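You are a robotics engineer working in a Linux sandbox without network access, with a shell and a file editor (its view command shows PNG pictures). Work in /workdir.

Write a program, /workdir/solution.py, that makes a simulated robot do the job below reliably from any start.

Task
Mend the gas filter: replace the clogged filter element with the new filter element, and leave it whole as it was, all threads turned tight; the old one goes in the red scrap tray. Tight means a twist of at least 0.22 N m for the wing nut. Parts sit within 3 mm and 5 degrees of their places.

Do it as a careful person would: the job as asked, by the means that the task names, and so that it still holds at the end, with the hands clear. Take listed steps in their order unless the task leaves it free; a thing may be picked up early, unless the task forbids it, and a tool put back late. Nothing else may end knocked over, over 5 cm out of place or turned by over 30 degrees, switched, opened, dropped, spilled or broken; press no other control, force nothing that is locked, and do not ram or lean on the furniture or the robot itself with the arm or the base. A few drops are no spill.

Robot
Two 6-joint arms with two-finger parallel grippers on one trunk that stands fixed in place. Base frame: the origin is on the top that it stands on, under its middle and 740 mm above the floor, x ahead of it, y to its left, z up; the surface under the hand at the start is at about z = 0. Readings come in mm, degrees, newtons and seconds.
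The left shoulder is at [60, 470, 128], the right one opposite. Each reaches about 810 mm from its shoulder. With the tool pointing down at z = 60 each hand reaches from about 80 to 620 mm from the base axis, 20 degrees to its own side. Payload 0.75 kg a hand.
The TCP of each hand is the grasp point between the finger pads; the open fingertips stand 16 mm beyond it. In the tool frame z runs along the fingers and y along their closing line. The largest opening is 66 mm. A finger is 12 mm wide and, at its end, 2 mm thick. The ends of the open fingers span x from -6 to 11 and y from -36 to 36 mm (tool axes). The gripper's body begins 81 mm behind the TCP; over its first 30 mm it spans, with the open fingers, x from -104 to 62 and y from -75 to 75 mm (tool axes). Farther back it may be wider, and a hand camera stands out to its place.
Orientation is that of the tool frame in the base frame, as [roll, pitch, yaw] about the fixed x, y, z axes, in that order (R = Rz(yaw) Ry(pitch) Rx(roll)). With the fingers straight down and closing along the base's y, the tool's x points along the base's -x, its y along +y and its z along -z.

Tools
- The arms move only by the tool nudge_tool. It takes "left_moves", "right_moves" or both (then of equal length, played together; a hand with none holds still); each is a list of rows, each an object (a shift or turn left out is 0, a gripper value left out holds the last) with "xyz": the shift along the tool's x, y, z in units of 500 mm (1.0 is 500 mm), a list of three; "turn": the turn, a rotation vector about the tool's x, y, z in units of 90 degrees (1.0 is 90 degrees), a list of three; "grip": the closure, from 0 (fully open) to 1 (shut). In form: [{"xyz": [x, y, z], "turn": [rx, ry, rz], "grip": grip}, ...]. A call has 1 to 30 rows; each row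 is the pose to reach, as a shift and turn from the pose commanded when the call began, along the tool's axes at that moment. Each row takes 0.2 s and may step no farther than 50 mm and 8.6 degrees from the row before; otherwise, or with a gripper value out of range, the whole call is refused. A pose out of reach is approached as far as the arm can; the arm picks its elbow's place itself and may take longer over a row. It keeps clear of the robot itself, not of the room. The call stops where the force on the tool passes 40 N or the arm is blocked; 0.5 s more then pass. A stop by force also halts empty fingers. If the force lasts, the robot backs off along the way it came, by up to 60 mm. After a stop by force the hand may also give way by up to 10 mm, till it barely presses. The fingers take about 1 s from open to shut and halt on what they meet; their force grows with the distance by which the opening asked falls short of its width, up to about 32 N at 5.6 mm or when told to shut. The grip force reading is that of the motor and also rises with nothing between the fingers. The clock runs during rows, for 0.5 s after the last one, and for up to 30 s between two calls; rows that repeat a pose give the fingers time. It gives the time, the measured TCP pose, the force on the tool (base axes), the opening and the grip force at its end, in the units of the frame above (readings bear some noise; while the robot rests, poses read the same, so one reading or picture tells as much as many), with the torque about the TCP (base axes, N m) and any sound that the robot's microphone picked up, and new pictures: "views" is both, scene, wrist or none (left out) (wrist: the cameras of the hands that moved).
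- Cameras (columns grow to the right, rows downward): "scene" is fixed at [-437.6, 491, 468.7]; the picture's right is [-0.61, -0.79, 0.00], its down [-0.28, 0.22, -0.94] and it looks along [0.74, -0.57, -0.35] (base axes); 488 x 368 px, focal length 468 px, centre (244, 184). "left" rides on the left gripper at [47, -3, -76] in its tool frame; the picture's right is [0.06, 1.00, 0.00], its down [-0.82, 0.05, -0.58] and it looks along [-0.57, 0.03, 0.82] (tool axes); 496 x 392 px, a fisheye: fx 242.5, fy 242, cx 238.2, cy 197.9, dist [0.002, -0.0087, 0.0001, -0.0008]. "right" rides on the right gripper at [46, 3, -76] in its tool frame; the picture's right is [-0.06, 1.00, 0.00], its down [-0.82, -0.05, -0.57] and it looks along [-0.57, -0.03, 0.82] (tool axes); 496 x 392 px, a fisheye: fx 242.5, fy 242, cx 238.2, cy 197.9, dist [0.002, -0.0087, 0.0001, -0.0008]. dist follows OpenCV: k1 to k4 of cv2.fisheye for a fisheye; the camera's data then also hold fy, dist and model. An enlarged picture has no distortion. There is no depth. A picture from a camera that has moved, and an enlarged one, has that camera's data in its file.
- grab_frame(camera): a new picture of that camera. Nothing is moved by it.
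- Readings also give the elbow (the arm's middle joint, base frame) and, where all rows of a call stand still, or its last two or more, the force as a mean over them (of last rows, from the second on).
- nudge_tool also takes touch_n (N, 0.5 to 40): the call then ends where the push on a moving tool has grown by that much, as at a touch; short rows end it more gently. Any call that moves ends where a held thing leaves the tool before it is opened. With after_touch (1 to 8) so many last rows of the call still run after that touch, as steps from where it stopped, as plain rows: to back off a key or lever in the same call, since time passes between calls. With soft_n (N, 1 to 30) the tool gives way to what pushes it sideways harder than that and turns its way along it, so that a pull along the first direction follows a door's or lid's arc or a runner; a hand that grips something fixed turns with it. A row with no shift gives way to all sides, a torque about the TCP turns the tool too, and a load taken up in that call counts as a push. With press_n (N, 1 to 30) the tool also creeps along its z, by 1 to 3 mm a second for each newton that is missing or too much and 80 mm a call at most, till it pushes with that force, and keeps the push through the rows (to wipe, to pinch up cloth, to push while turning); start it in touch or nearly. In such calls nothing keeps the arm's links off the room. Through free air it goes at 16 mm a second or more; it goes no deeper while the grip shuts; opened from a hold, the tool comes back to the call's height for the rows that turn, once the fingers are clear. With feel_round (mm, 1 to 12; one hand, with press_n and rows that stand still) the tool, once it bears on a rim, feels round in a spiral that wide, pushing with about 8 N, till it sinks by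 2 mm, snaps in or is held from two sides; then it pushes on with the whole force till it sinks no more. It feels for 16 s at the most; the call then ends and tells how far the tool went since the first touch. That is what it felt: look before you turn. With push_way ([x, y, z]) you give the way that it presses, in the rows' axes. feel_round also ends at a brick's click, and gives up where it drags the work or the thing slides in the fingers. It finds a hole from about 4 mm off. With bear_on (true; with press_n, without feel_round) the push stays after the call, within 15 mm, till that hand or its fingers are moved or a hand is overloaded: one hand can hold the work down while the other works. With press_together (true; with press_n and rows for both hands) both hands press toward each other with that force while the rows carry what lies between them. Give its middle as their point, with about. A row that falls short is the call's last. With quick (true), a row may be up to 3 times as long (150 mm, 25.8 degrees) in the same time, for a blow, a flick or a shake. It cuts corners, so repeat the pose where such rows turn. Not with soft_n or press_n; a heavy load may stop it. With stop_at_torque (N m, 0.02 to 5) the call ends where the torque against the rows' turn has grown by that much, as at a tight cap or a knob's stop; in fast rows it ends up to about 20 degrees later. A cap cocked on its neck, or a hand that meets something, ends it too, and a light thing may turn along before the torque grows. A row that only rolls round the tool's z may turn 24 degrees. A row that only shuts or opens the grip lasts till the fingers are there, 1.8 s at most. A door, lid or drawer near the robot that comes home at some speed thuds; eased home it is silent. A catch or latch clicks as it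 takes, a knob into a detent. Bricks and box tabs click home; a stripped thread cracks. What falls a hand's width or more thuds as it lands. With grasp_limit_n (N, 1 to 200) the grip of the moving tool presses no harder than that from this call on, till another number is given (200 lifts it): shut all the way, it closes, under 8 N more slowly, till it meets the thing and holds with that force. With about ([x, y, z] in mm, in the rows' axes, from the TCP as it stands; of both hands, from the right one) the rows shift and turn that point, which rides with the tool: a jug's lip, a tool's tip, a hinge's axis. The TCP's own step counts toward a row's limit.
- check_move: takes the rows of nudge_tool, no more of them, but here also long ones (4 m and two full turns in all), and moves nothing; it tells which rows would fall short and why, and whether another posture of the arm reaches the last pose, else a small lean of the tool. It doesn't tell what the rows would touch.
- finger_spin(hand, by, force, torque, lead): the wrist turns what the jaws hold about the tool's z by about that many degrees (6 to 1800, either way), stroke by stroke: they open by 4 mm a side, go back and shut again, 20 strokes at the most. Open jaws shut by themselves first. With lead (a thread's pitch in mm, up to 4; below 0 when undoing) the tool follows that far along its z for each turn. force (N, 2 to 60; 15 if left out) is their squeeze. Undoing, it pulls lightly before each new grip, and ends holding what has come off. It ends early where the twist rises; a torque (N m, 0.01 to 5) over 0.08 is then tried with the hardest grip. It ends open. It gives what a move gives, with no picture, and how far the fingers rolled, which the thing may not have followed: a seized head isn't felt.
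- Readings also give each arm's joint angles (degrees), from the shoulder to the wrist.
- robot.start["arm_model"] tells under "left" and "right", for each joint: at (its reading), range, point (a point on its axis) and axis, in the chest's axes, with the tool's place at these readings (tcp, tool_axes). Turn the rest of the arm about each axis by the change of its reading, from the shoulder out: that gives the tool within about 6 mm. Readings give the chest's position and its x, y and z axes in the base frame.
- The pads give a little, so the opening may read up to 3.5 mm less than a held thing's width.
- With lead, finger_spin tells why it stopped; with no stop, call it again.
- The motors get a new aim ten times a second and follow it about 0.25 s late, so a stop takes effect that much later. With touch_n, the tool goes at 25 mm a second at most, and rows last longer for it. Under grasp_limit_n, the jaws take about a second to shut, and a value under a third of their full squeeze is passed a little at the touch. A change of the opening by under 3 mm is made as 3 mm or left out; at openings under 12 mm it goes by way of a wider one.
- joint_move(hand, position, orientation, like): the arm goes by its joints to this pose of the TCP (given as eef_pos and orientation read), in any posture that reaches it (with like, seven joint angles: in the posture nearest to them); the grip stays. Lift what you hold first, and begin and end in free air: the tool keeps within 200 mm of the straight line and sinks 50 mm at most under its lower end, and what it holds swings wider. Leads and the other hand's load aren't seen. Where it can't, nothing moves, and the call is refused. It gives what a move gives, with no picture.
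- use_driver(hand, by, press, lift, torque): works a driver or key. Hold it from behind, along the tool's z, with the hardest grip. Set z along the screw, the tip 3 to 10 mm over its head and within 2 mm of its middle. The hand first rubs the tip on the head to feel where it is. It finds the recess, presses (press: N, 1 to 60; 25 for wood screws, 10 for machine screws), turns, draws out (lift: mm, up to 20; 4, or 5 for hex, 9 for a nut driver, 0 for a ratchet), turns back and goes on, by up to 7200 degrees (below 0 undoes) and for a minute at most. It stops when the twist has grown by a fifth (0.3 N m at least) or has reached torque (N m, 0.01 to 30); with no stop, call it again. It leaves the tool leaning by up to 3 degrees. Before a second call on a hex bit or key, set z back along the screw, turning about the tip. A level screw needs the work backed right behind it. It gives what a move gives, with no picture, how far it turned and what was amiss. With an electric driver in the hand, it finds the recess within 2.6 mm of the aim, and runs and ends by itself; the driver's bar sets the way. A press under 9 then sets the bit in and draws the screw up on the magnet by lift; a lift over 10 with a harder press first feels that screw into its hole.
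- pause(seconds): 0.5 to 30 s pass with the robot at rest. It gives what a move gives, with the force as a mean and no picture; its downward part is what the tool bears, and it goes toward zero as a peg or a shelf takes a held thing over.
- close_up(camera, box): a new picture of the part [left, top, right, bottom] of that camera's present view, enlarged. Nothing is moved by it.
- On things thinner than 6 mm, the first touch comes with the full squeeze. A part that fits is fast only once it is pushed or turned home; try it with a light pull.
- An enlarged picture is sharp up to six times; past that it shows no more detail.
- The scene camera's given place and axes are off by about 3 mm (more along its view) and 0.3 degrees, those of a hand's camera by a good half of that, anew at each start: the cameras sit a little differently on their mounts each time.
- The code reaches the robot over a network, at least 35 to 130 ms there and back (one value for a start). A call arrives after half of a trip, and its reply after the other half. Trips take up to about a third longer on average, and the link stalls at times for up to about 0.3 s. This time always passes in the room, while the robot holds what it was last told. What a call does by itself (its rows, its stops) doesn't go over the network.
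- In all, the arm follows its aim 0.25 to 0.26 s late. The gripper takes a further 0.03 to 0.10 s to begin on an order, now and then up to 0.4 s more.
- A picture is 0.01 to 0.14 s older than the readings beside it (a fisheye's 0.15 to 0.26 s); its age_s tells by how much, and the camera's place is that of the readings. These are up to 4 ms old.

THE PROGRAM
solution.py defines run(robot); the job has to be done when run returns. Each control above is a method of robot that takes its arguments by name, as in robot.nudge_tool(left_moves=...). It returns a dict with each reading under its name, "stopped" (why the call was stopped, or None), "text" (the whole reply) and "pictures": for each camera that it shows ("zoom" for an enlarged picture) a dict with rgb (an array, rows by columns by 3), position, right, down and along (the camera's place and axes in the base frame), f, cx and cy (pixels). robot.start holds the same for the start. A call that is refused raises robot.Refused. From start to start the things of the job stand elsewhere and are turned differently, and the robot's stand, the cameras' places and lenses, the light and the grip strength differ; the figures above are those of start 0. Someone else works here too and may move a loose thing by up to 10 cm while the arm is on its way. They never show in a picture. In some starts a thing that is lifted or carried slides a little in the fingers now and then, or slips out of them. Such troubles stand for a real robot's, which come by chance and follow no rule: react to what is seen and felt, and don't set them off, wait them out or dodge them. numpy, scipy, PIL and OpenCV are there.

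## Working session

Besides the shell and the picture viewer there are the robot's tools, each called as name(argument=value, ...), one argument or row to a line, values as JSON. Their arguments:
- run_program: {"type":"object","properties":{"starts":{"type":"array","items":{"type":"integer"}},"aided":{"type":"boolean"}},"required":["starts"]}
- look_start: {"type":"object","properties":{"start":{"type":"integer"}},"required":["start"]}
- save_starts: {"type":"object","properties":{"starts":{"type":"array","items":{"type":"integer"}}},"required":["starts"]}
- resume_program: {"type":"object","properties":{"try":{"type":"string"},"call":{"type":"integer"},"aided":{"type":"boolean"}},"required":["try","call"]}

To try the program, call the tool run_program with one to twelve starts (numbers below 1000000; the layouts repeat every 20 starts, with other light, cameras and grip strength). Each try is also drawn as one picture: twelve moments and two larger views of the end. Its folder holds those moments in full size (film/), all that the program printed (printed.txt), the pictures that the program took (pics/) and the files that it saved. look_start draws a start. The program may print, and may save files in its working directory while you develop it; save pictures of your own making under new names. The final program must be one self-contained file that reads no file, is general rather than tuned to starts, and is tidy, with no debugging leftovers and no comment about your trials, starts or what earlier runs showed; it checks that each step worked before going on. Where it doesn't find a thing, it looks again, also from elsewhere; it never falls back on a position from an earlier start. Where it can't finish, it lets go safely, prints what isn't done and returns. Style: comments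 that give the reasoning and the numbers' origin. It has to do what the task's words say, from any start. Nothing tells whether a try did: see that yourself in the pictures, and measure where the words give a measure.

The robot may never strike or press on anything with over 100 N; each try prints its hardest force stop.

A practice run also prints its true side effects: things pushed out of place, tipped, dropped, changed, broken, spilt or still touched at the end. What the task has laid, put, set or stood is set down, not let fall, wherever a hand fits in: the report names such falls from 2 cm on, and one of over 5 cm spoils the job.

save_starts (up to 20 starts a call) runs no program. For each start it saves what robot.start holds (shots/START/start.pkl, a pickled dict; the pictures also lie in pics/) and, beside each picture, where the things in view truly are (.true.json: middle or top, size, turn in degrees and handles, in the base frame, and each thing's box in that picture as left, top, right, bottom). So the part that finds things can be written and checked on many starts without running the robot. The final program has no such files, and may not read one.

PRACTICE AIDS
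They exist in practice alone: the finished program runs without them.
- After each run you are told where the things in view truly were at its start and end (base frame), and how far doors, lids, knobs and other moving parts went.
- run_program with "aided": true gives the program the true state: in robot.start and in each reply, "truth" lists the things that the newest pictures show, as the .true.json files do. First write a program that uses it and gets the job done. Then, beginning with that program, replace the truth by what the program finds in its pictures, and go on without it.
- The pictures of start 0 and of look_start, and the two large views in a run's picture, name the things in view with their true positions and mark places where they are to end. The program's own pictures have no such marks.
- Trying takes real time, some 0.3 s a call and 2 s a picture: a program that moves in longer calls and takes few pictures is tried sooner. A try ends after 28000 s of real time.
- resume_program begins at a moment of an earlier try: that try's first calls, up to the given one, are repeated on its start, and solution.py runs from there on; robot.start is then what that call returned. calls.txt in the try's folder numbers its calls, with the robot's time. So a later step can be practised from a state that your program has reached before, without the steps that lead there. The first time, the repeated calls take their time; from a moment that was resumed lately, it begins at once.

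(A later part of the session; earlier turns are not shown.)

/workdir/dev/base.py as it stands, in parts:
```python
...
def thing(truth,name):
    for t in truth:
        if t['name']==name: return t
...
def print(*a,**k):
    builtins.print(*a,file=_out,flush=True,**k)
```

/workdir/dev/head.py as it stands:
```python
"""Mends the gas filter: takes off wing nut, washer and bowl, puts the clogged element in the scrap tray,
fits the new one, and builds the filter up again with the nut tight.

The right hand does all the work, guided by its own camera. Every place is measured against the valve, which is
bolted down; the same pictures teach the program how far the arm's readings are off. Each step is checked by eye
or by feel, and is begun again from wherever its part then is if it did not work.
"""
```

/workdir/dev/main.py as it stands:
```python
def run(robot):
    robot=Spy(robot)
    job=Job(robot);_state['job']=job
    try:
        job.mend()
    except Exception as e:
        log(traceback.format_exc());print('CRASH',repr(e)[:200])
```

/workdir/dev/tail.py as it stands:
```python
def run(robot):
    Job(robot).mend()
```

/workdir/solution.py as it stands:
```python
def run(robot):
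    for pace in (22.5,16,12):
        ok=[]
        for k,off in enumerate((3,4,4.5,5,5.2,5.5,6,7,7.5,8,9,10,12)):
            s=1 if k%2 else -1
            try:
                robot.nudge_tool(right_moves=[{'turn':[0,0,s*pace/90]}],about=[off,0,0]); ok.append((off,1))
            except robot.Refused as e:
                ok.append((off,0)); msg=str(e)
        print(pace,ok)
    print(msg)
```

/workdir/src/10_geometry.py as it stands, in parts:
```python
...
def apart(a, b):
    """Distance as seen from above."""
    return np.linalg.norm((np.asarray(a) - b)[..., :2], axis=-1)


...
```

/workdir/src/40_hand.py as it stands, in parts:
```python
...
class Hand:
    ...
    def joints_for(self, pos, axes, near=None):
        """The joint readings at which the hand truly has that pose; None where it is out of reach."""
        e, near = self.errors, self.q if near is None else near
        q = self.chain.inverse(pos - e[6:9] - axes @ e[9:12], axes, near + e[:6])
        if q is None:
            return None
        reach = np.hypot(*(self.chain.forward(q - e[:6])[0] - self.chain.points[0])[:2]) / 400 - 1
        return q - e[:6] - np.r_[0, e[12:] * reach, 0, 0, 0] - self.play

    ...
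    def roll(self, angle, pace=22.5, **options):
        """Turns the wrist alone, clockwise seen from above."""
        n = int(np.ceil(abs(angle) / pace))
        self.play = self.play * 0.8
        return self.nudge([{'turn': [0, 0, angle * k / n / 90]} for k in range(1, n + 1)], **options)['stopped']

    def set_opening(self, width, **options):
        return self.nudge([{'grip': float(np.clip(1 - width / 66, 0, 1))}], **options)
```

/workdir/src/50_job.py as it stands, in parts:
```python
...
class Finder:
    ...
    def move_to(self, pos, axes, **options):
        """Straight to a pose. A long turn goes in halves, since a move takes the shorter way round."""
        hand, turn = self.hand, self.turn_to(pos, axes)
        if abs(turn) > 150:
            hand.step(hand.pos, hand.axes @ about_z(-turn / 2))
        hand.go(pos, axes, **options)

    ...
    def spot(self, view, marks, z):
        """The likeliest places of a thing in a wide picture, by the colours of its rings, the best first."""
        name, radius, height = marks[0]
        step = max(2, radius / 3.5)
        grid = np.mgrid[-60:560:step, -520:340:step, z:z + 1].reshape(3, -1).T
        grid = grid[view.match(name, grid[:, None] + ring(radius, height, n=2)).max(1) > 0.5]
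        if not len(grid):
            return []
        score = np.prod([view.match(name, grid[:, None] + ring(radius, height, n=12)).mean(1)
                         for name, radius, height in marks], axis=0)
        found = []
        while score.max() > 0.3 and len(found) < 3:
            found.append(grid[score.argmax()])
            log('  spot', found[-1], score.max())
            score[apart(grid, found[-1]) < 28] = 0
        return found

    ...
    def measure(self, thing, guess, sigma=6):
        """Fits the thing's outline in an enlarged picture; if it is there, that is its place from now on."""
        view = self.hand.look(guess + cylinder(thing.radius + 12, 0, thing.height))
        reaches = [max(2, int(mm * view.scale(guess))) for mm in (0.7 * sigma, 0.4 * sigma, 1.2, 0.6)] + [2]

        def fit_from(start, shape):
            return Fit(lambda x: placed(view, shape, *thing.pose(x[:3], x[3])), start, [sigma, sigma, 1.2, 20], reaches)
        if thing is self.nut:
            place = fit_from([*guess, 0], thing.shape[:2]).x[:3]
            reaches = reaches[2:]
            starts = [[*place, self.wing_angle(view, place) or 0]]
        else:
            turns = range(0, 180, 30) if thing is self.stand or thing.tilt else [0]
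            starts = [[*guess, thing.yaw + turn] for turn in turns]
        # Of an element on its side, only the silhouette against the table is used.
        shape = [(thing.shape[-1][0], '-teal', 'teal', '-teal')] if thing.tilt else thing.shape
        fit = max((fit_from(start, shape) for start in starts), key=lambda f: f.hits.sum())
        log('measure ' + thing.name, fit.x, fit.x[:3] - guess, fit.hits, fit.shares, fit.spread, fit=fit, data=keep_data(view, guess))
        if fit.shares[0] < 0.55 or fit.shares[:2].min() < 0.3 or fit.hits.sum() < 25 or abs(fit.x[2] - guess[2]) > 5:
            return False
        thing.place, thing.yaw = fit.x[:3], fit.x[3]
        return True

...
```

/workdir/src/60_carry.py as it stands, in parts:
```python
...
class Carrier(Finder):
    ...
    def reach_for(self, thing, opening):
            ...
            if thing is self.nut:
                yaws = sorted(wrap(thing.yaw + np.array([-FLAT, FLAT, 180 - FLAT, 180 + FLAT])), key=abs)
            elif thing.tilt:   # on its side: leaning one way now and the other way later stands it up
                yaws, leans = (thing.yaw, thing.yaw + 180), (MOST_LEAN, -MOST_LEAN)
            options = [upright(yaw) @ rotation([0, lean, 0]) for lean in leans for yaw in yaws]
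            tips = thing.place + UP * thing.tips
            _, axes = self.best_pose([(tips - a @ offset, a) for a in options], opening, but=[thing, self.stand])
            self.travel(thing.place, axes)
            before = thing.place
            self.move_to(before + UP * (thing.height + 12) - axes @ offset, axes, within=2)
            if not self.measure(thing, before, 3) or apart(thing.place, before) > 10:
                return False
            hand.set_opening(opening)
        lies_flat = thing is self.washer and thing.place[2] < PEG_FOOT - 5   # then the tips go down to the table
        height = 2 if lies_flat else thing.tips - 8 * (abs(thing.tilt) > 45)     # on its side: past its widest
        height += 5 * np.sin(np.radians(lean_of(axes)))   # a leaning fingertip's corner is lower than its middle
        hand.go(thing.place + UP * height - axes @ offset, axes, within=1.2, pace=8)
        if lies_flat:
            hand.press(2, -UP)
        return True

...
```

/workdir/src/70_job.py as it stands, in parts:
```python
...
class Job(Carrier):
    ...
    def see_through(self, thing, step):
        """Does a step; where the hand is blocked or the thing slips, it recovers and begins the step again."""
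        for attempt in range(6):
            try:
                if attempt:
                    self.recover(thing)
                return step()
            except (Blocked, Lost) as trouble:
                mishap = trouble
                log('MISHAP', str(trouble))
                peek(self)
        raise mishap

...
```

```bash
cd /workdir && python3 - <<'E'
import glob,re
import numpy as np
n=0;mv={'tray':[], 'stand':[], 'new':[]}
for f in sorted(glob.glob('runs/*/dbg.txt')):
    t=open(f).read()
    if 'put the clogged' not in t: continue
    n+=1
    P=[(float(a),float(b)) for a,b,c,d in re.findall(r'tray \(([-\d.]+), ([-\d.]+)\) \(([-\d.]+), ([-\d.]+)\)',t) if 98<min(float(c),float(d))<140 and 128<max(float(c),float(d))<175]
    if P and np.ptp(np.array(P),axis=0).max()>35: mv['tray'].append((f[5:-8],np.ptp(np.array(P),axis=0).round()))
    for key,name in (('stand','washer stand'),('new','new element')):
        P=[]
        for m in re.finditer(r'measure %s \[ *([-\d.]+) +([-\d.]+) .*?\] \[.*?\] \[.*?\] \[ *([\d.]+)'%name,t):
            if float(m[3])>0.7: P.append((float(m[1]),float(m[2])))
        if P and np.ptp(np.array(P),axis=0).max()>25: mv[key].append((f[5:-8],np.round(P[0]),np.round(P[-1])))
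print(n)
for k,v in mv.items():
    print(k,len(v))
    for x in v: print('  ',x)
E
```

```text
54
tray 0
stand 0
new 16
   ('022_start26', array([ 87., -80.]), array([ 335., -230.]))
   ('023_start53', array([356., -12.]), array([379., -73.]))
   ('023_start55', array([ 141., -301.]), array([ 219., -354.]))
   ('023_start59', array([ 205., -309.]), array([ 210., -390.]))
   ('024_start107', array([ 176., -337.]), array([ 109., -288.]))
   ('024_start52', array([ 262., -173.]), array([  57., -241.]))
   ('025_start11', array([  74., -136.]), array([210., -85.]))
   ('026_start12', array([ 262., -172.]), array([  56., -240.]))
   ('026_start3', array([ 306., -156.]), array([ 383., -166.]))
   ('026_start7', array([ 177., -337.]), array([ 122., -285.]))
   ('026_start8', array([ 329., -216.]), array([ 265., -215.]))
   ('027_start11', array([  73., -136.]), array([ 345., -206.]))
   ('027_start12', array([ 262., -172.]), array([  55., -240.]))
   ('027_start4', array([ 170., -251.]), array([ 321., -424.]))
   ('027_start5', array([  92., -265.]), array([ 305., -176.]))
   ('027_start9', array([  34., -160.]), array([ -62., -153.]))
```

```bash
cd /workdir && python3 - <<'E'
import re
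def sub(f,a,b):
    t=open(f).read(); assert t.count(a)==1,(f,a,t.count(a)); open(f,'w').write(t.replace(a,b))
sub('src/40_hand.py','''        """Turns the wrist alone, clockwise seen from above."""
        n = int(np.ceil(abs(angle) / pace))
''','''        """Turns the wrist, clockwise seen from above. Such long rows may move the TCP by 2 mm at most."""
        arc = np.radians(abs(angle)) * np.linalg.norm(options.get('about', 0))
        n = int(np.ceil(max(abs(angle) / pace, arc / 1.9)))
''')
sub('src/40_hand.py','''        e, near = self.errors, self.q if near is None else near
        q =''','''        e, near = self.errors, np.array(self.q if near is None else near)
        near[2] = max(near[2], 20)   # from a straight elbow, the search might bend it the wrong way
        q =''')
sub('src/50_job.py','np.mgrid[-60:560:step, -520:340:step, z:z + 1]','np.mgrid[-110:560:step, -520:340:step, z:z + 1]')
sub('src/50_job.py','abs(fit.x[2] - guess[2]) > 5:','abs(fit.x[2] - guess[2]) > 8:')
sub('src/60_carry.py','''            before = thing.place
            self.move_to(before + UP * (thing.height + 12) - axes @ offset, axes, within=2)
            if not self.measure(thing, before, 3) or apart(thing.place, before) > 10:
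                return False
            hand.set_opening(opening)
''','''            planned = thing.place
            for _ in range(3):   # far from the valve, the arm's errors can put a look from afar 10 mm off
                before = thing.place
                self.move_to(before + UP * (thing.height + 12) - axes @ offset, axes, within=2)
                if not any(self.measure(thing, before, sigma) for sigma in (3, 12)) or apart(thing.place, planned) > 18:
                    return False
                if apart(thing.place, before) < 4:
                    break
            hand.set_opening(opening)
''')
sub('src/70_job.py','''            except (Blocked, Lost) as trouble:
                mishap''','''            except (Blocked, Lost, self.robot.Refused) as trouble:
                mishap''')
E
sh build.sh dev/main.py && grep -n "near\b" src/40_hand.py
```

```text
96:    def joints_for(self, pos, axes, near=None):
98:        e, near = self.errors, np.array(self.q if near is None else near)
99:        near[2] = max(near[2], 20)   # from a straight elbow, the search might bend it the wrong way
100:        q = self.chain.inverse(pos - e[6:9] - axes @ e[9:12], axes, near + e[:6])
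183:        near = self.joints_for(0.9 * pos + 0.1 * self.pos, rotation(0.1 * rotvec(self.axes @ axes.T)) @ axes, goal)
184:        if goal is None or near is None:
187:        way = np.sign(np.where(np.abs(change) > 2, goal - near, change))
```

run_program(
  starts=[9,120,121,122,123,124,125,126,127,128,129,130],
)

```text
start 9: the program ran to its end; ended at 737 s after 582 calls; force stops 0; side effects: none; picture: runs/029_start9/film.png
truly, at the start (base frame, mm): new filter element middle [41.0, -159.0, 16.0], turned -29.0 degrees; filter bowl middle [220.0, -110.0, 77.0], turned -90.0 degrees; red fibre washer middle [220.0, -110.0, 101.0], turned -90.0 degrees; wing nut middle [220.0, -110.0, 112.0], turned -90.0 degrees; scrap top [197.0, 136.0, 4.0], turned -56.0 degrees; washer stand middle [280.0, -350.0, 13.0], turned -90.0 degrees; leaflet middle [500.0, -103.0, 133.0], turned -107.0 degrees; pipe tee middle [611.0, 450.0, 24.0], turned -65.0 degrees
truly, at the end (base frame, mm): filter bowl middle [219.0, -110.0, 77.0], turned -91.0 degrees; red fibre washer middle [220.0, -110.0, 101.0], turned -25.0 degrees; wing nut middle [220.0, -110.0, 112.0], turned -15.0 degrees; clogged filter element middle [191.0, 137.0, 20.0], turned -70.0 degrees; scrap top [197.0, 136.0, 4.0], turned -56.0 degrees; washer stand middle [279.0, -349.0, 13.0], turned -90.0 degrees; leaflet middle [500.0, -103.0, 133.0], turned -107.0 degrees; red scrap tray middle [197.0, 136.0, 15.0], turned -56.0 degrees; pipe tee middle [611.0, 450.0, 24.0], turned -65.0 degrees
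The wing nut is tight, with a twist of about 0.37 N m.
The filter is mended.

start 120: the program ran to its end; ended at 755 s after 574 calls; force stops 0; side effects: none; picture: runs/029_start120/film.png
truly, at the start (base frame, mm): new filter element middle [367.0, -25.0, 16.0], turned 37.0 degrees; filter bowl middle [270.0, -60.0, 77.0], turned -90.0 degrees; red fibre washer middle [270.0, -60.0, 101.0], turned -90.0 degrees; wing nut middle [270.0, -60.0, 112.0], turned -90.0 degrees; scrap top [159.0, 147.0, 4.0], turned -82.0 degrees; leaflet middle [546.0, 30.0, 133.0], turned -78.0 degrees; red scrap tray middle [159.0, 147.0, 15.0], turned -82.0 degrees; washer stand middle [330.0, -300.0, 13.0], turned -90.0 degrees
truly, at the end (base frame, mm): new filter element middle [270.0, -60.0, 70.0], turned 18.0 degrees; filter bowl middle [270.0, -60.0, 77.0], turned -90.0 degrees; red fibre washer middle [270.0, -59.0, 101.0], turned -90.0 degrees; wing nut middle [270.0, -60.0, 112.0], turned -18.0 degrees; clogged filter element middle [158.0, 146.0, 20.0], turned -91.0 degrees; scrap top [159.0, 147.0, 4.0], turned -82.0 degrees; washer stand middle [329.0, -300.0, 13.0], turned -90.0 degrees; leaflet middle [546.0, 30.0, 133.0], turned -78.0 degrees; red scrap tray middle [159.0, 147.0, 15.0], turned -82.0 degrees
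The wing nut is tight, with a twist of about 0.39 N m.
The filter is mended.

start 121: the program ran to its end; ended at 724 s after 562 calls; force stops 0; side effects: none; picture: runs/029_start121/film.png
truly, at the start (base frame, mm): new filter element middle [173.0, -227.0, 16.0], turned -140.0 degrees; filter bowl middle [170.0, -60.0, 77.0], turned -90.0 degrees; red fibre washer middle [170.0, -60.0, 101.0], turned -90.0 degrees; wing nut middle [170.0, -60.0, 112.0], turned -90.0 degrees; scrap top [102.0, 165.0, 4.0], turned -111.0 degrees; leaflet middle [421.0, -52.0, 133.0], turned -88.0 degrees; washer stand middle [230.0, -300.0, 13.0], turned -90.0 degrees; red scrap tray middle [102.0, 165.0, 15.0], turned -111.0 degrees
truly, at the end (base frame, mm): new filter element middle [170.0, -60.0, 70.0], turned -142.0 degrees; filter bowl middle [171.0, -60.0, 77.0], turned -91.0 degrees; red fibre washer middle [171.0, -60.0, 101.0], turned -88.0 degrees; wing nut middle [170.0, -60.0, 112.0], turned 2.0 degrees; clogged filter element middle [104.0, 178.0, 20.0], turned -162.0 degrees; scrap top [102.0, 165.0, 4.0], turned -111.0 degrees; washer stand middle [230.0, -300.0, 13.0], turned -90.0 degrees; leaflet middle [421.0, -52.0, 133.0], turned -88.0 degrees; red scrap tray middle [102.0, 165.0, 15.0], turned -111.0 degrees; pipe tee middle [561.0, 500.0, 24.0], turned -65.0 degrees
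The wing nut is tight, with a twist of about 0.36 N m.
The filter is mended.

start 122: the program ran to its end; ended at 717 s after 565 calls; force stops 0; side effects: none; picture: runs/029_start122/film.png
truly, at the start (base frame, mm): new filter element middle [169.0, -346.0, 16.0], turned 70.0 degrees; filter bowl middle [220.0, -160.0, 77.0], turned -90.0 degrees; red fibre washer middle [220.0, -160.0, 101.0], turned -90.0 degrees; wing nut middle [220.0, -160.0, 112.0], turned -90.0 degrees; scrap top [194.0, 79.0, 4.0], turned -115.0 degrees; washer stand middle [280.0, -400.0, 13.0], turned -90.0 degrees; pipe tee middle [611.0, 400.0, 24.0], turned -65.0 degrees
truly, at the end (base frame, mm): filter bowl middle [220.0, -160.0, 77.0], turned -90.0 degrees; red fibre washer middle [219.0, -160.0, 101.0], turned -85.0 degrees; wing nut middle [220.0, -160.0, 112.0], turned -16.0 degrees; clogged filter element middle [198.0, 91.0, 20.0], turned -90.0 degrees; scrap top [194.0, 79.0, 4.0], turned -115.0 degrees; washer stand middle [280.0, -400.0, 13.0], turned -90.0 degrees; leaflet middle [511.0, -67.0, 133.0], turned -71.0 degrees; red scrap tray middle [194.0, 79.0, 15.0], turned -115.0 degrees; pipe tee middle [611.0, 400.0, 24.0], turned -65.0 degrees
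The wing nut is tight, with a twist of about 0.37 N m.
The filter is mended.

start 123: the program ran to its end; ended at 738 s after 607 calls; force stops 0; side effects: none; picture: runs/029_start123/film.png
truly, at the start (base frame, mm): new filter element middle [308.0, -163.0, 16.0], turned -82.0 degrees; filter bowl middle [270.0, -60.0, 77.0], turned -90.0 degrees; red fibre washer middle [270.0, -60.0, 101.0], turned -90.0 degrees; wing nut middle [270.0, -60.0, 112.0], turned -90.0 degrees; scrap top [316.0, 162.0, 4.0], turned -79.0 degrees; red scrap tray middle [316.0, 162.0, 15.0], turned -79.0 degrees; leaflet middle [538.0, 60.0, 133.0], turned -79.0 degrees; washer stand middle [330.0, -300.0, 13.0], turned -90.0 degrees
truly, at the end (base frame, mm): new filter element middle [270.0, -60.0, 70.0], turned -39.0 degrees; filter bowl middle [270.0, -60.0, 77.0], turned -97.0 degrees; red fibre washer middle [270.0, -59.0, 101.0], turned -131.0 degrees; wing nut middle [270.0, -60.0, 112.0], turned -14.0 degrees; clogged filter element middle [312.0, 151.0, 20.0], turned -124.0 degrees; scrap top [316.0, 162.0, 4.0], turned -79.0 degrees; washer stand middle [328.0, -300.0, 13.0], turned -90.0 degrees; leaflet middle [538.0, 60.0, 133.0], turned -79.0 degrees; red scrap tray middle [316.0, 162.0, 15.0], turned -79.0 degrees
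The wing nut is tight, with a twist of about 0.37 N m.
The filter is mended.

start 124: the program ran to its end; ended at 675 s after 549 calls; force stops 0; side effects: none; picture: runs/029_start124/film.png
truly, at the start (base frame, mm): new filter element middle [158.0, -249.0, 16.0], turned 173.0 degrees; filter bowl middle [170.0, -110.0, 77.0], turned -90.0 degrees; red fibre washer middle [170.0, -110.0, 101.0], turned -90.0 degrees; wing nut middle [170.0, -110.0, 112.0], turned -90.0 degrees; scrap top [108.0, 181.0, 4.0], turned -55.0 degrees; washer stand middle [230.0, -350.0, 13.0], turned -90.0 degrees; pipe tee middle [560.0, 450.0, 24.0], turned -65.0 degrees; length of timber middle [560.0, -570.0, 19.0], turned -94.0 degrees
truly, at the end (base frame, mm): filter bowl middle [171.0, -109.0, 77.0], turned -90.0 degrees; red fibre washer middle [170.0, -109.0, 101.0], turned -90.0 degrees; wing nut middle [170.0, -110.0, 112.0], turned -3.0 degrees; clogged filter element middle [112.0, 174.0, 20.0], turned -64.0 degrees; scrap top [108.0, 180.0, 4.0], turned -55.0 degrees; washer stand middle [230.0, -349.0, 13.0], turned -90.0 degrees; leaflet middle [361.0, 20.0, 133.0], turned -95.0 degrees; pipe tee middle [560.0, 450.0, 24.0], turned -65.0 degrees; red scrap tray middle [108.0, 180.0, 15.0], turned -55.0 degrees
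The wing nut is tight, with a twist of about 0.36 N m.
The filter is mended.

start 125: the program ran to its end; ended at 705 s after 583 calls; force stops 0; side effects: none; picture: runs/029_start125/film.png
truly, at the start (base frame, mm): new filter element middle [89.0, -261.0, 16.0], turned 122.0 degrees; filter bowl middle [220.0, -60.0, 77.0], turned -90.0 degrees; red fibre washer middle [220.0, -60.0, 101.0], turned -90.0 degrees; wing nut middle [220.0, -60.0, 112.0], turned -90.0 degrees; scrap top [121.0, 240.0, 4.0], turned -107.0 degrees; leaflet middle [470.0, 65.0, 133.0], turned -96.0 degrees; washer stand middle [280.0, -300.0, 13.0], turned -90.0 degrees; red scrap tray middle [121.0, 240.0, 15.0], turned -107.0 degrees; length of timber middle [610.0, -520.0, 19.0], turned -94.0 degrees
truly, at the end (base frame, mm): filter bowl middle [220.0, -59.0, 77.0], turned -90.0 degrees; red fibre washer middle [220.0, -60.0, 101.0], turned -90.0 degrees; wing nut middle [220.0, -60.0, 112.0], turned -10.0 degrees; clogged filter element middle [119.0, 236.0, 20.0], turned 171.0 degrees; scrap top [119.0, 236.0, 4.0], turned -106.0 degrees; washer stand middle [279.0, -300.0, 13.0], turned -90.0 degrees; leaflet middle [470.0, 65.0, 133.0], turned -96.0 degrees; red scrap tray middle [119.0, 236.0, 15.0], turned -106.0 degrees; pipe tee middle [611.0, 500.0, 24.0], turned -65.0 degrees
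The wing nut is tight, with a twist of about 0.37 N m.
The filter is mended.

start 126: the program ran to its end; ended at 721 s after 576 calls; force stops 0; side effects: none; picture: runs/029_start126/film.png
truly, at the start (base frame, mm): new filter element middle [92.0, -67.0, 16.0], turned 54.0 degrees; filter bowl middle [220.0, -110.0, 77.0], turned -90.0 degrees; red fibre washer middle [220.0, -110.0, 101.0], turned -90.0 degrees; wing nut middle [220.0, -110.0, 112.0], turned -90.0 degrees; scrap top [125.0, 181.0, 4.0], turned -94.0 degrees; leaflet middle [483.0, -11.0, 133.0], turned -82.0 degrees; washer stand middle [280.0, -350.0, 13.0], turned -90.0 degrees; red scrap tray middle [125.0, 181.0, 15.0], turned -94.0 degrees
truly, at the end (base frame, mm): new filter element middle [220.0, -110.0, 70.0], turned 130.0 degrees; filter bowl middle [221.0, -110.0, 77.0], turned -91.0 degrees; red fibre washer middle [220.0, -109.0, 101.0], turned -86.0 degrees; wing nut middle [220.0, -110.0, 112.0], turned -14.0 degrees; clogged filter element middle [118.0, 175.0, 20.0], turned -94.0 degrees; scrap top [125.0, 181.0, 4.0], turned -94.0 degrees; washer stand middle [280.0, -349.0, 13.0], turned -90.0 degrees; leaflet middle [483.0, -11.0, 133.0], turned -82.0 degrees; red scrap tray middle [125.0, 181.0, 15.0], turned -94.0 degrees; pipe tee middle [611.0, 450.0, 24.0], turned -65.0 degrees
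The wing nut is tight, with a twist of about 0.36 N m.
The filter is mended.

start 127: the program ran to its end; ended at 734 s after 564 calls; force stops 0; side effects: none; picture: runs/029_start127/film.png
truly, at the start (base frame, mm): new filter element middle [180.0, -336.0, 16.0], turned 58.0 degrees; filter bowl middle [170.0, -160.0, 77.0], turned -90.0 degrees; red fibre washer middle [170.0, -160.0, 101.0], turned -90.0 degrees; wing nut middle [170.0, -160.0, 112.0], turned -90.0 degrees; scrap top [170.0, 98.0, 4.0], turned -94.0 degrees; washer stand middle [230.0, -400.0, 13.0], turned -90.0 degrees; pipe tee middle [561.0, 400.0, 24.0], turned -65.0 degrees; length of timber middle [560.0, -620.0, 19.0], turned -94.0 degrees; leaflet middle [417.0, -75.0, 133.0], turned -83.0 degrees
truly, at the end (base frame, mm): filter bowl middle [169.0, -160.0, 77.0], turned -90.0 degrees; red fibre washer middle [171.0, -160.0, 101.0], turned -7.0 degrees; wing nut middle [170.0, -160.0, 112.0], turned 38.0 degrees; clogged filter element middle [174.0, 100.0, 20.0], turned -108.0 degrees; scrap top [170.0, 98.0, 4.0], turned -94.0 degrees; washer stand middle [230.0, -401.0, 13.0], turned -90.0 degrees; pipe tee middle [561.0, 400.0, 24.0], turned -65.0 degrees; leaflet middle [417.0, -75.0, 133.0], turned -83.0 degrees; red scrap tray middle [170.0, 98.0, 15.0], turned -94.0 degrees
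The wing nut is tight, with a twist of about 0.37 N m.
The filter is mended.

start 128: the program ran to its end; ended at 731 s after 584 calls; force stops 0; side effects: none; picture: runs/029_start128/film.png
truly, at the start (base frame, mm): new filter element middle [323.0, -218.0, 16.0], turned -21.0 degrees; filter bowl middle [270.0, -60.0, 77.0], turned -90.0 degrees; red fibre washer middle [270.0, -60.0, 101.0], turned -90.0 degrees; wing nut middle [270.0, -60.0, 112.0], turned -90.0 degrees; scrap top [155.0, 174.0, 4.0], turned -106.0 degrees; washer stand middle [330.0, -300.0, 13.0], turned -90.0 degrees; red scrap tray middle [155.0, 174.0, 15.0], turned -106.0 degrees; leaflet middle [570.0, -78.0, 133.0], turned -77.0 degrees
truly, at the end (base frame, mm): new filter element middle [270.0, -60.0, 70.0], turned -21.0 degrees; filter bowl middle [271.0, -60.0, 77.0], turned -89.0 degrees; red fibre washer middle [271.0, -60.0, 101.0], turned -90.0 degrees; wing nut middle [270.0, -60.0, 112.0], turned -13.0 degrees; clogged filter element middle [156.0, 168.0, 20.0], turned -89.0 degrees; scrap top [155.0, 174.0, 4.0], turned -106.0 degrees; washer stand middle [329.0, -301.0, 13.0], turned -90.0 degrees; leaflet middle [570.0, -78.0, 133.0], turned -77.0 degrees; red scrap tray middle [155.0, 174.0, 15.0], turned -106.0 degrees
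The wing nut is tight, with a twist of about 0.38 N m.
The filter is mended.

start 129: the program ran to its end; ended at 701 s after 577 calls; force stops 0; side effects: none; picture: runs/029_start129/film.png
truly, at the start (base frame, mm): new filter element middle [41.0, -159.0, 16.0], turned -29.0 degrees; filter bowl middle [220.0, -110.0, 77.0], turned -90.0 degrees; wing nut middle [220.0, -110.0, 112.0], turned -90.0 degrees; scrap top [197.0, 136.0, 4.0], turned -56.0 degrees; washer stand middle [280.0, -350.0, 13.0], turned -90.0 degrees; pipe tee middle [611.0, 450.0, 24.0], turned -65.0 degrees; leaflet middle [500.0, -103.0, 133.0], turned -107.0 degrees; length of timber middle [610.0, -570.0, 19.0], turned -94.0 degrees
truly, at the end (base frame, mm): filter bowl middle [220.0, -109.0, 77.0], turned -90.0 degrees; red fibre washer middle [220.0, -110.0, 101.0], turned -91.0 degrees; wing nut middle [220.0, -110.0, 112.0], turned -13.0 degrees; clogged filter element middle [193.0, 139.0, 20.0], turned -46.0 degrees; scrap top [197.0, 136.0, 4.0], turned -56.0 degrees; washer stand middle [279.0, -351.0, 13.0], turned -90.0 degrees; pipe tee middle [611.0, 450.0, 24.0], turned -65.0 degrees; leaflet middle [500.0, -103.0, 133.0], turned -107.0 degrees; red scrap tray middle [197.0, 136.0, 15.0], turned -56.0 degrees
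The wing nut is tight, with a twist of about 0.36 N m.
The filter is mended.

start 130: the program ran to its end; ended at 689 s after 569 calls; force stops 0; side effects: none; picture: runs/029_start130/film.png
truly, at the start (base frame, mm): new filter element middle [186.0, -286.0, 16.0], turned -115.0 degrees; filter bowl middle [270.0, -160.0, 77.0], turned -90.0 degrees; red fibre washer middle [270.0, -160.0, 101.0], turned -90.0 degrees; wing nut middle [270.0, -160.0, 112.0], turned -90.0 degrees; washer stand middle [330.0, -400.0, 13.0], turned -90.0 degrees; pipe tee middle [660.0, 400.0, 24.0], turned -65.0 degrees; length of timber middle [660.0, -620.0, 19.0], turned -94.0 degrees
truly, at the end (base frame, mm): filter bowl middle [270.0, -159.0, 77.0], turned -90.0 degrees; red fibre washer middle [269.0, -160.0, 101.0], turned -50.0 degrees; wing nut middle [270.0, -160.0, 112.0], turned -24.0 degrees; clogged filter element middle [163.0, 99.0, 20.0], turned 67.0 degrees; scrap top [157.0, 88.0, 4.0], turned -117.0 degrees; washer stand middle [329.0, -400.0, 13.0], turned -90.0 degrees; leaflet middle [493.0, -44.0, 133.0], turned -100.0 degrees; pipe tee middle [660.0, 400.0, 24.0], turned -65.0 degrees; red scrap tray middle [157.0, 88.0, 15.0], turned -117.0 degrees
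The wing nut is tight, with a twist of about 0.37 N m.
The filter is mended.
```

```bash
cd /workdir && cat dev/sum.py | head -30; python3 dev/sum.py 029; grep -c "MISHAP" runs/029_*/dbg.txt; awk '/put the clogged/{f=1} /put the new/{f=0} f' runs/029_start125/dbg.txt | cut -c1-220
```

```text
import sys,glob,re,numpy as np
for d in sorted(glob.glob('/workdir/runs/%s_start*'%sys.argv[1]),key=lambda d:int(d.split('start')[1])):
    L=open(d+'/dbg.txt').read();out=[]
    for m in re.finditer(r'\[(\d+)\] grip ([a-z ]+) \[(.*?)\]',L):
        x=list(map(float,m.group(3).split()))
        if abs(x[2])>2.5 or abs(x[0])>2.5 or abs(x[4])>4: out.append('slide[%s] %s %.1f %.1f %.0f'%(m.group(1),m.group(2),x[0],x[2],x[4]))
    out+=['%s %s'%m for m in re.findall(r'(\[\d+\]) (MISHAP.*)',L)]
    out+=['lean%s %s'%m for m in re.findall(r'(\[\d+\]) best_pose \S+ lean (\S+) score',L) if float(m[1])>5][1:]
    out+=['score%s %s'%m for m in re.findall(r'(\[\d+\]) best_pose \S+ lean \S+ score (\S+)',L) if float(m[1])<1]
    out+=['n_lower %d'%(int(k)+1) for k in re.findall(r'lower (\d+) ',L) if int(k) in (5,11)]
    out+=['over %s'%x for x in re.findall(r'over (-?[\d.]+) pos',L) if abs(float(x))>3.5]
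    out+=['tray %s/%s'%(re.findall(r'tray below (\S+)',L),re.findall(r'in tray (\S+)',L))]
    out+=['left '+x for x in re.findall(r' left (-?[\d.]+)',L)]
    out+=['%s×%d'%(k,L.count(k)) for k in ('  miss ',"robot's body",'passed its limit','out of reach','spot ') if L.count(k)>(12 if k in('  miss ','spot ') else 0)]
    print(d.split('start')[1],'; '.join(out).replace("'",''))
9 tray [0.0]/[0.96]; left 0.08
120 over -3.6; tray [0.0]/[0.97]; left 0.08
121 tray [0.0]/[0.96]; left 0.08
122 n_lower 6; over -4.1; tray [0.0]/[0.96]; left 0.07
123 score[281] -11.0; tray [0.0]/[0.92]; left 0.09
124 score[263] -5.0; tray [0.0]/[0.98]; left 0.06
125 score[280] -28.0; tray [0.0]/[1.0]; left 0.08
126 score[261] 0.0; tray [0.0]/[0.99]; left 0.07
127 tray [0.0]/[0.92]; left 0.06
128 score[279] -2.0; tray [0.0]/[1.0]; left 0.08
129 n_lower 6; over -6.4; tray [0.0]/[0.99]; left 0.07
130 slide[452] wing nut -0.1 2.9 -1; n_lower 6; over -3.6; tray [0.0]/[0.97]; left 0.08
runs/029_start120/dbg.txt:0
runs/029_start121/dbg.txt:0
runs/029_start122/dbg.txt:0
runs/029_start123/dbg.txt:0
runs/029_start124/dbg.txt:0
runs/029_start125/dbg.txt:0
runs/029_start126/dbg.txt:0
runs/029_start127/dbg.txt:0
runs/029_start128/dbg.txt:0
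runs/029_start129/dbg.txt:0
runs/029_start130/dbg.txt:0
runs/029_start9/dbg.txt:0
[250] ===== put the clogged element in the scrap tray 
[254] sight [-0.05 -0.09  0.02  0.05 -0.09  0.  ] [244  30  41  25  27  18  17  11   0] [0.14 0.18 0.11 0.06 0.06 0.03] fits/042_sight.jpg
[261]   shut on clogged element pos [211.13 -52.18  85.  ] rot [ 0.14 -0.06  4.66] F [1.8 6.  0.2] T [-0.1   0.12  0.01] w 33.2 16.5 q6 64.04 t 310.4 
[267]     [-0.51 -0.16  0.7  -0.03  0.13  0.45] [152] [-0.54 -0.16  0.74 -0.03  0.23  0.7 ] [153] 
[267] grip clogged element [-0.51 -0.16  0.7  -0.03  0.13  0.45] origin [ 2.4  -0.15 31.7 ] [152] [0.64] [0.08 0.02 0.11 0.14 0.26 1.36] fits/043_grip.jpg data/044_grip.pkl
[270]       miss 2 [1.58 1.05 8.57] [ 2.  15.4  2. ] [ 79.4   41.03  42.44   0.59  79.64 -40.53] 
[273]   tray (92.42646789550781, 174.7633819580078) (30.982681274414062, 78.13673400878906) 
[275]       miss 2 [ 0.04  1.36 -8.2 ] [ -3.5 -14.2  -8.3] [ 79.84  27.37  40.74  -0.82  75.4  -40.01] 
[279] survey 0  data/045_survey.pkl
[279]   tray (84.53962707519531, 237.96463012695312) (151.6526336669922, 113.268798828125) 
[280]   >> check_move None ['every row is in reach'] 
[280] best_pose -66.53 lean 32.0 score -28.0 -28.0 
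[283]     [-0.03  0.02 -0.09  0.08  0.04 -1.05] [157] [-0.02  0.02 -0.1   0.06  0.05 -1.33] [158] 
[283] grip clogged element [-0.03  0.02 -0.09  0.08  0.04 -1.05] origin [ 2.38 -0.16 31.61] [157] [0.65] [0.08 0.02 0.12 0.12 0.27 1.3 ] fits/046_grip.jpg data/047_grip.pkl
[286]   tray below 0.0 
[288]   set down, foot [ 85.35 241.55  11.69], over -1.8 pos [ 85.68 222.3   36.88] rot [ 29.85  19.37 -68.07] F [-0.4  6.9  6.8] T [-0.23 -0.04  0.01] w 33.1 16.1 q6 156.71 t 344.8 
[293]       miss 2 [ -1.36  -0.17 -16.17] [-0.4  1.3 -4.1] [ 85.32  47.88  34.64  -0.29  60.28 156.51] 
[299]   tray (84.63088989257812, 233.6323699951172) (151.3324432373047, 117.76396179199219) 
[299] in tray 1.0  data/048_in.pkl
```

```bash
cd /workdir && cat dev/final.py && python3 dev/final.py && wc solution.py && grep -n "log(\|show(\|peek(\|traceback\|keep_data" solution.py; python3 -m pyflakes solution.py 2>/dev/null | head
```

```text
# Builds the tidy solution.py: src without the development log calls.
import ast,glob,re,sys
src=''.join(open(f).read().rstrip('\n')+'\n\n\n' for f in sorted(glob.glob('/workdir/src/*.py')))
tree=ast.parse(src);drop=set()
def dbg(n): return isinstance(n,ast.Expr) and isinstance(n.value,ast.Call) and getattr(n.value.func,'id','') in('log','show','peek')
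for n in ast.walk(tree):
    if dbg(n) or isinstance(n,ast.If) and not n.orelse and all(dbg(b) for b in n.body): drop|=set(range(n.lineno,n.end_lineno+1))
body=''.join(l for k,l in enumerate(src.splitlines(True),1) if k not in drop)
out=open('/workdir/dev/head.py').read()+body+open('/workdir/dev/tail.py').read()
tree=ast.parse(out)
assert not re.search(r'\b(log|show|peek|keep_data|traceback|truth)\(',out)
# names that are set but never read, and definitions never used
for f in ast.walk(tree):
    if isinstance(f,ast.FunctionDef):
        st={n.id for n in ast.walk(f) if isinstance(n,ast.Name) and isinstance(n.ctx,ast.Store)}
        ld={n.id for n in ast.walk(f) if isinstance(n,ast.Name) and isinstance(n.ctx,ast.Load)}
        if st-ld-{'_'}: print('unused in',f.name,st-ld-{'_'})
        if not f.name.startswith('__') and f.name!='run' and len(re.findall(r'\b%s\b'%f.name,out))<2: print('never used',f.name)
for k,l in enumerate(out.splitlines(),1):
    if len(l)>120: print('long',k,len(l))
open(sys.argv[1] if len(sys.argv)>1 else '/workdir/solution.py','w').write(out)
print(len(out.splitlines()),'lines')
1571 lines
 1571 10480 81990 solution.py
```

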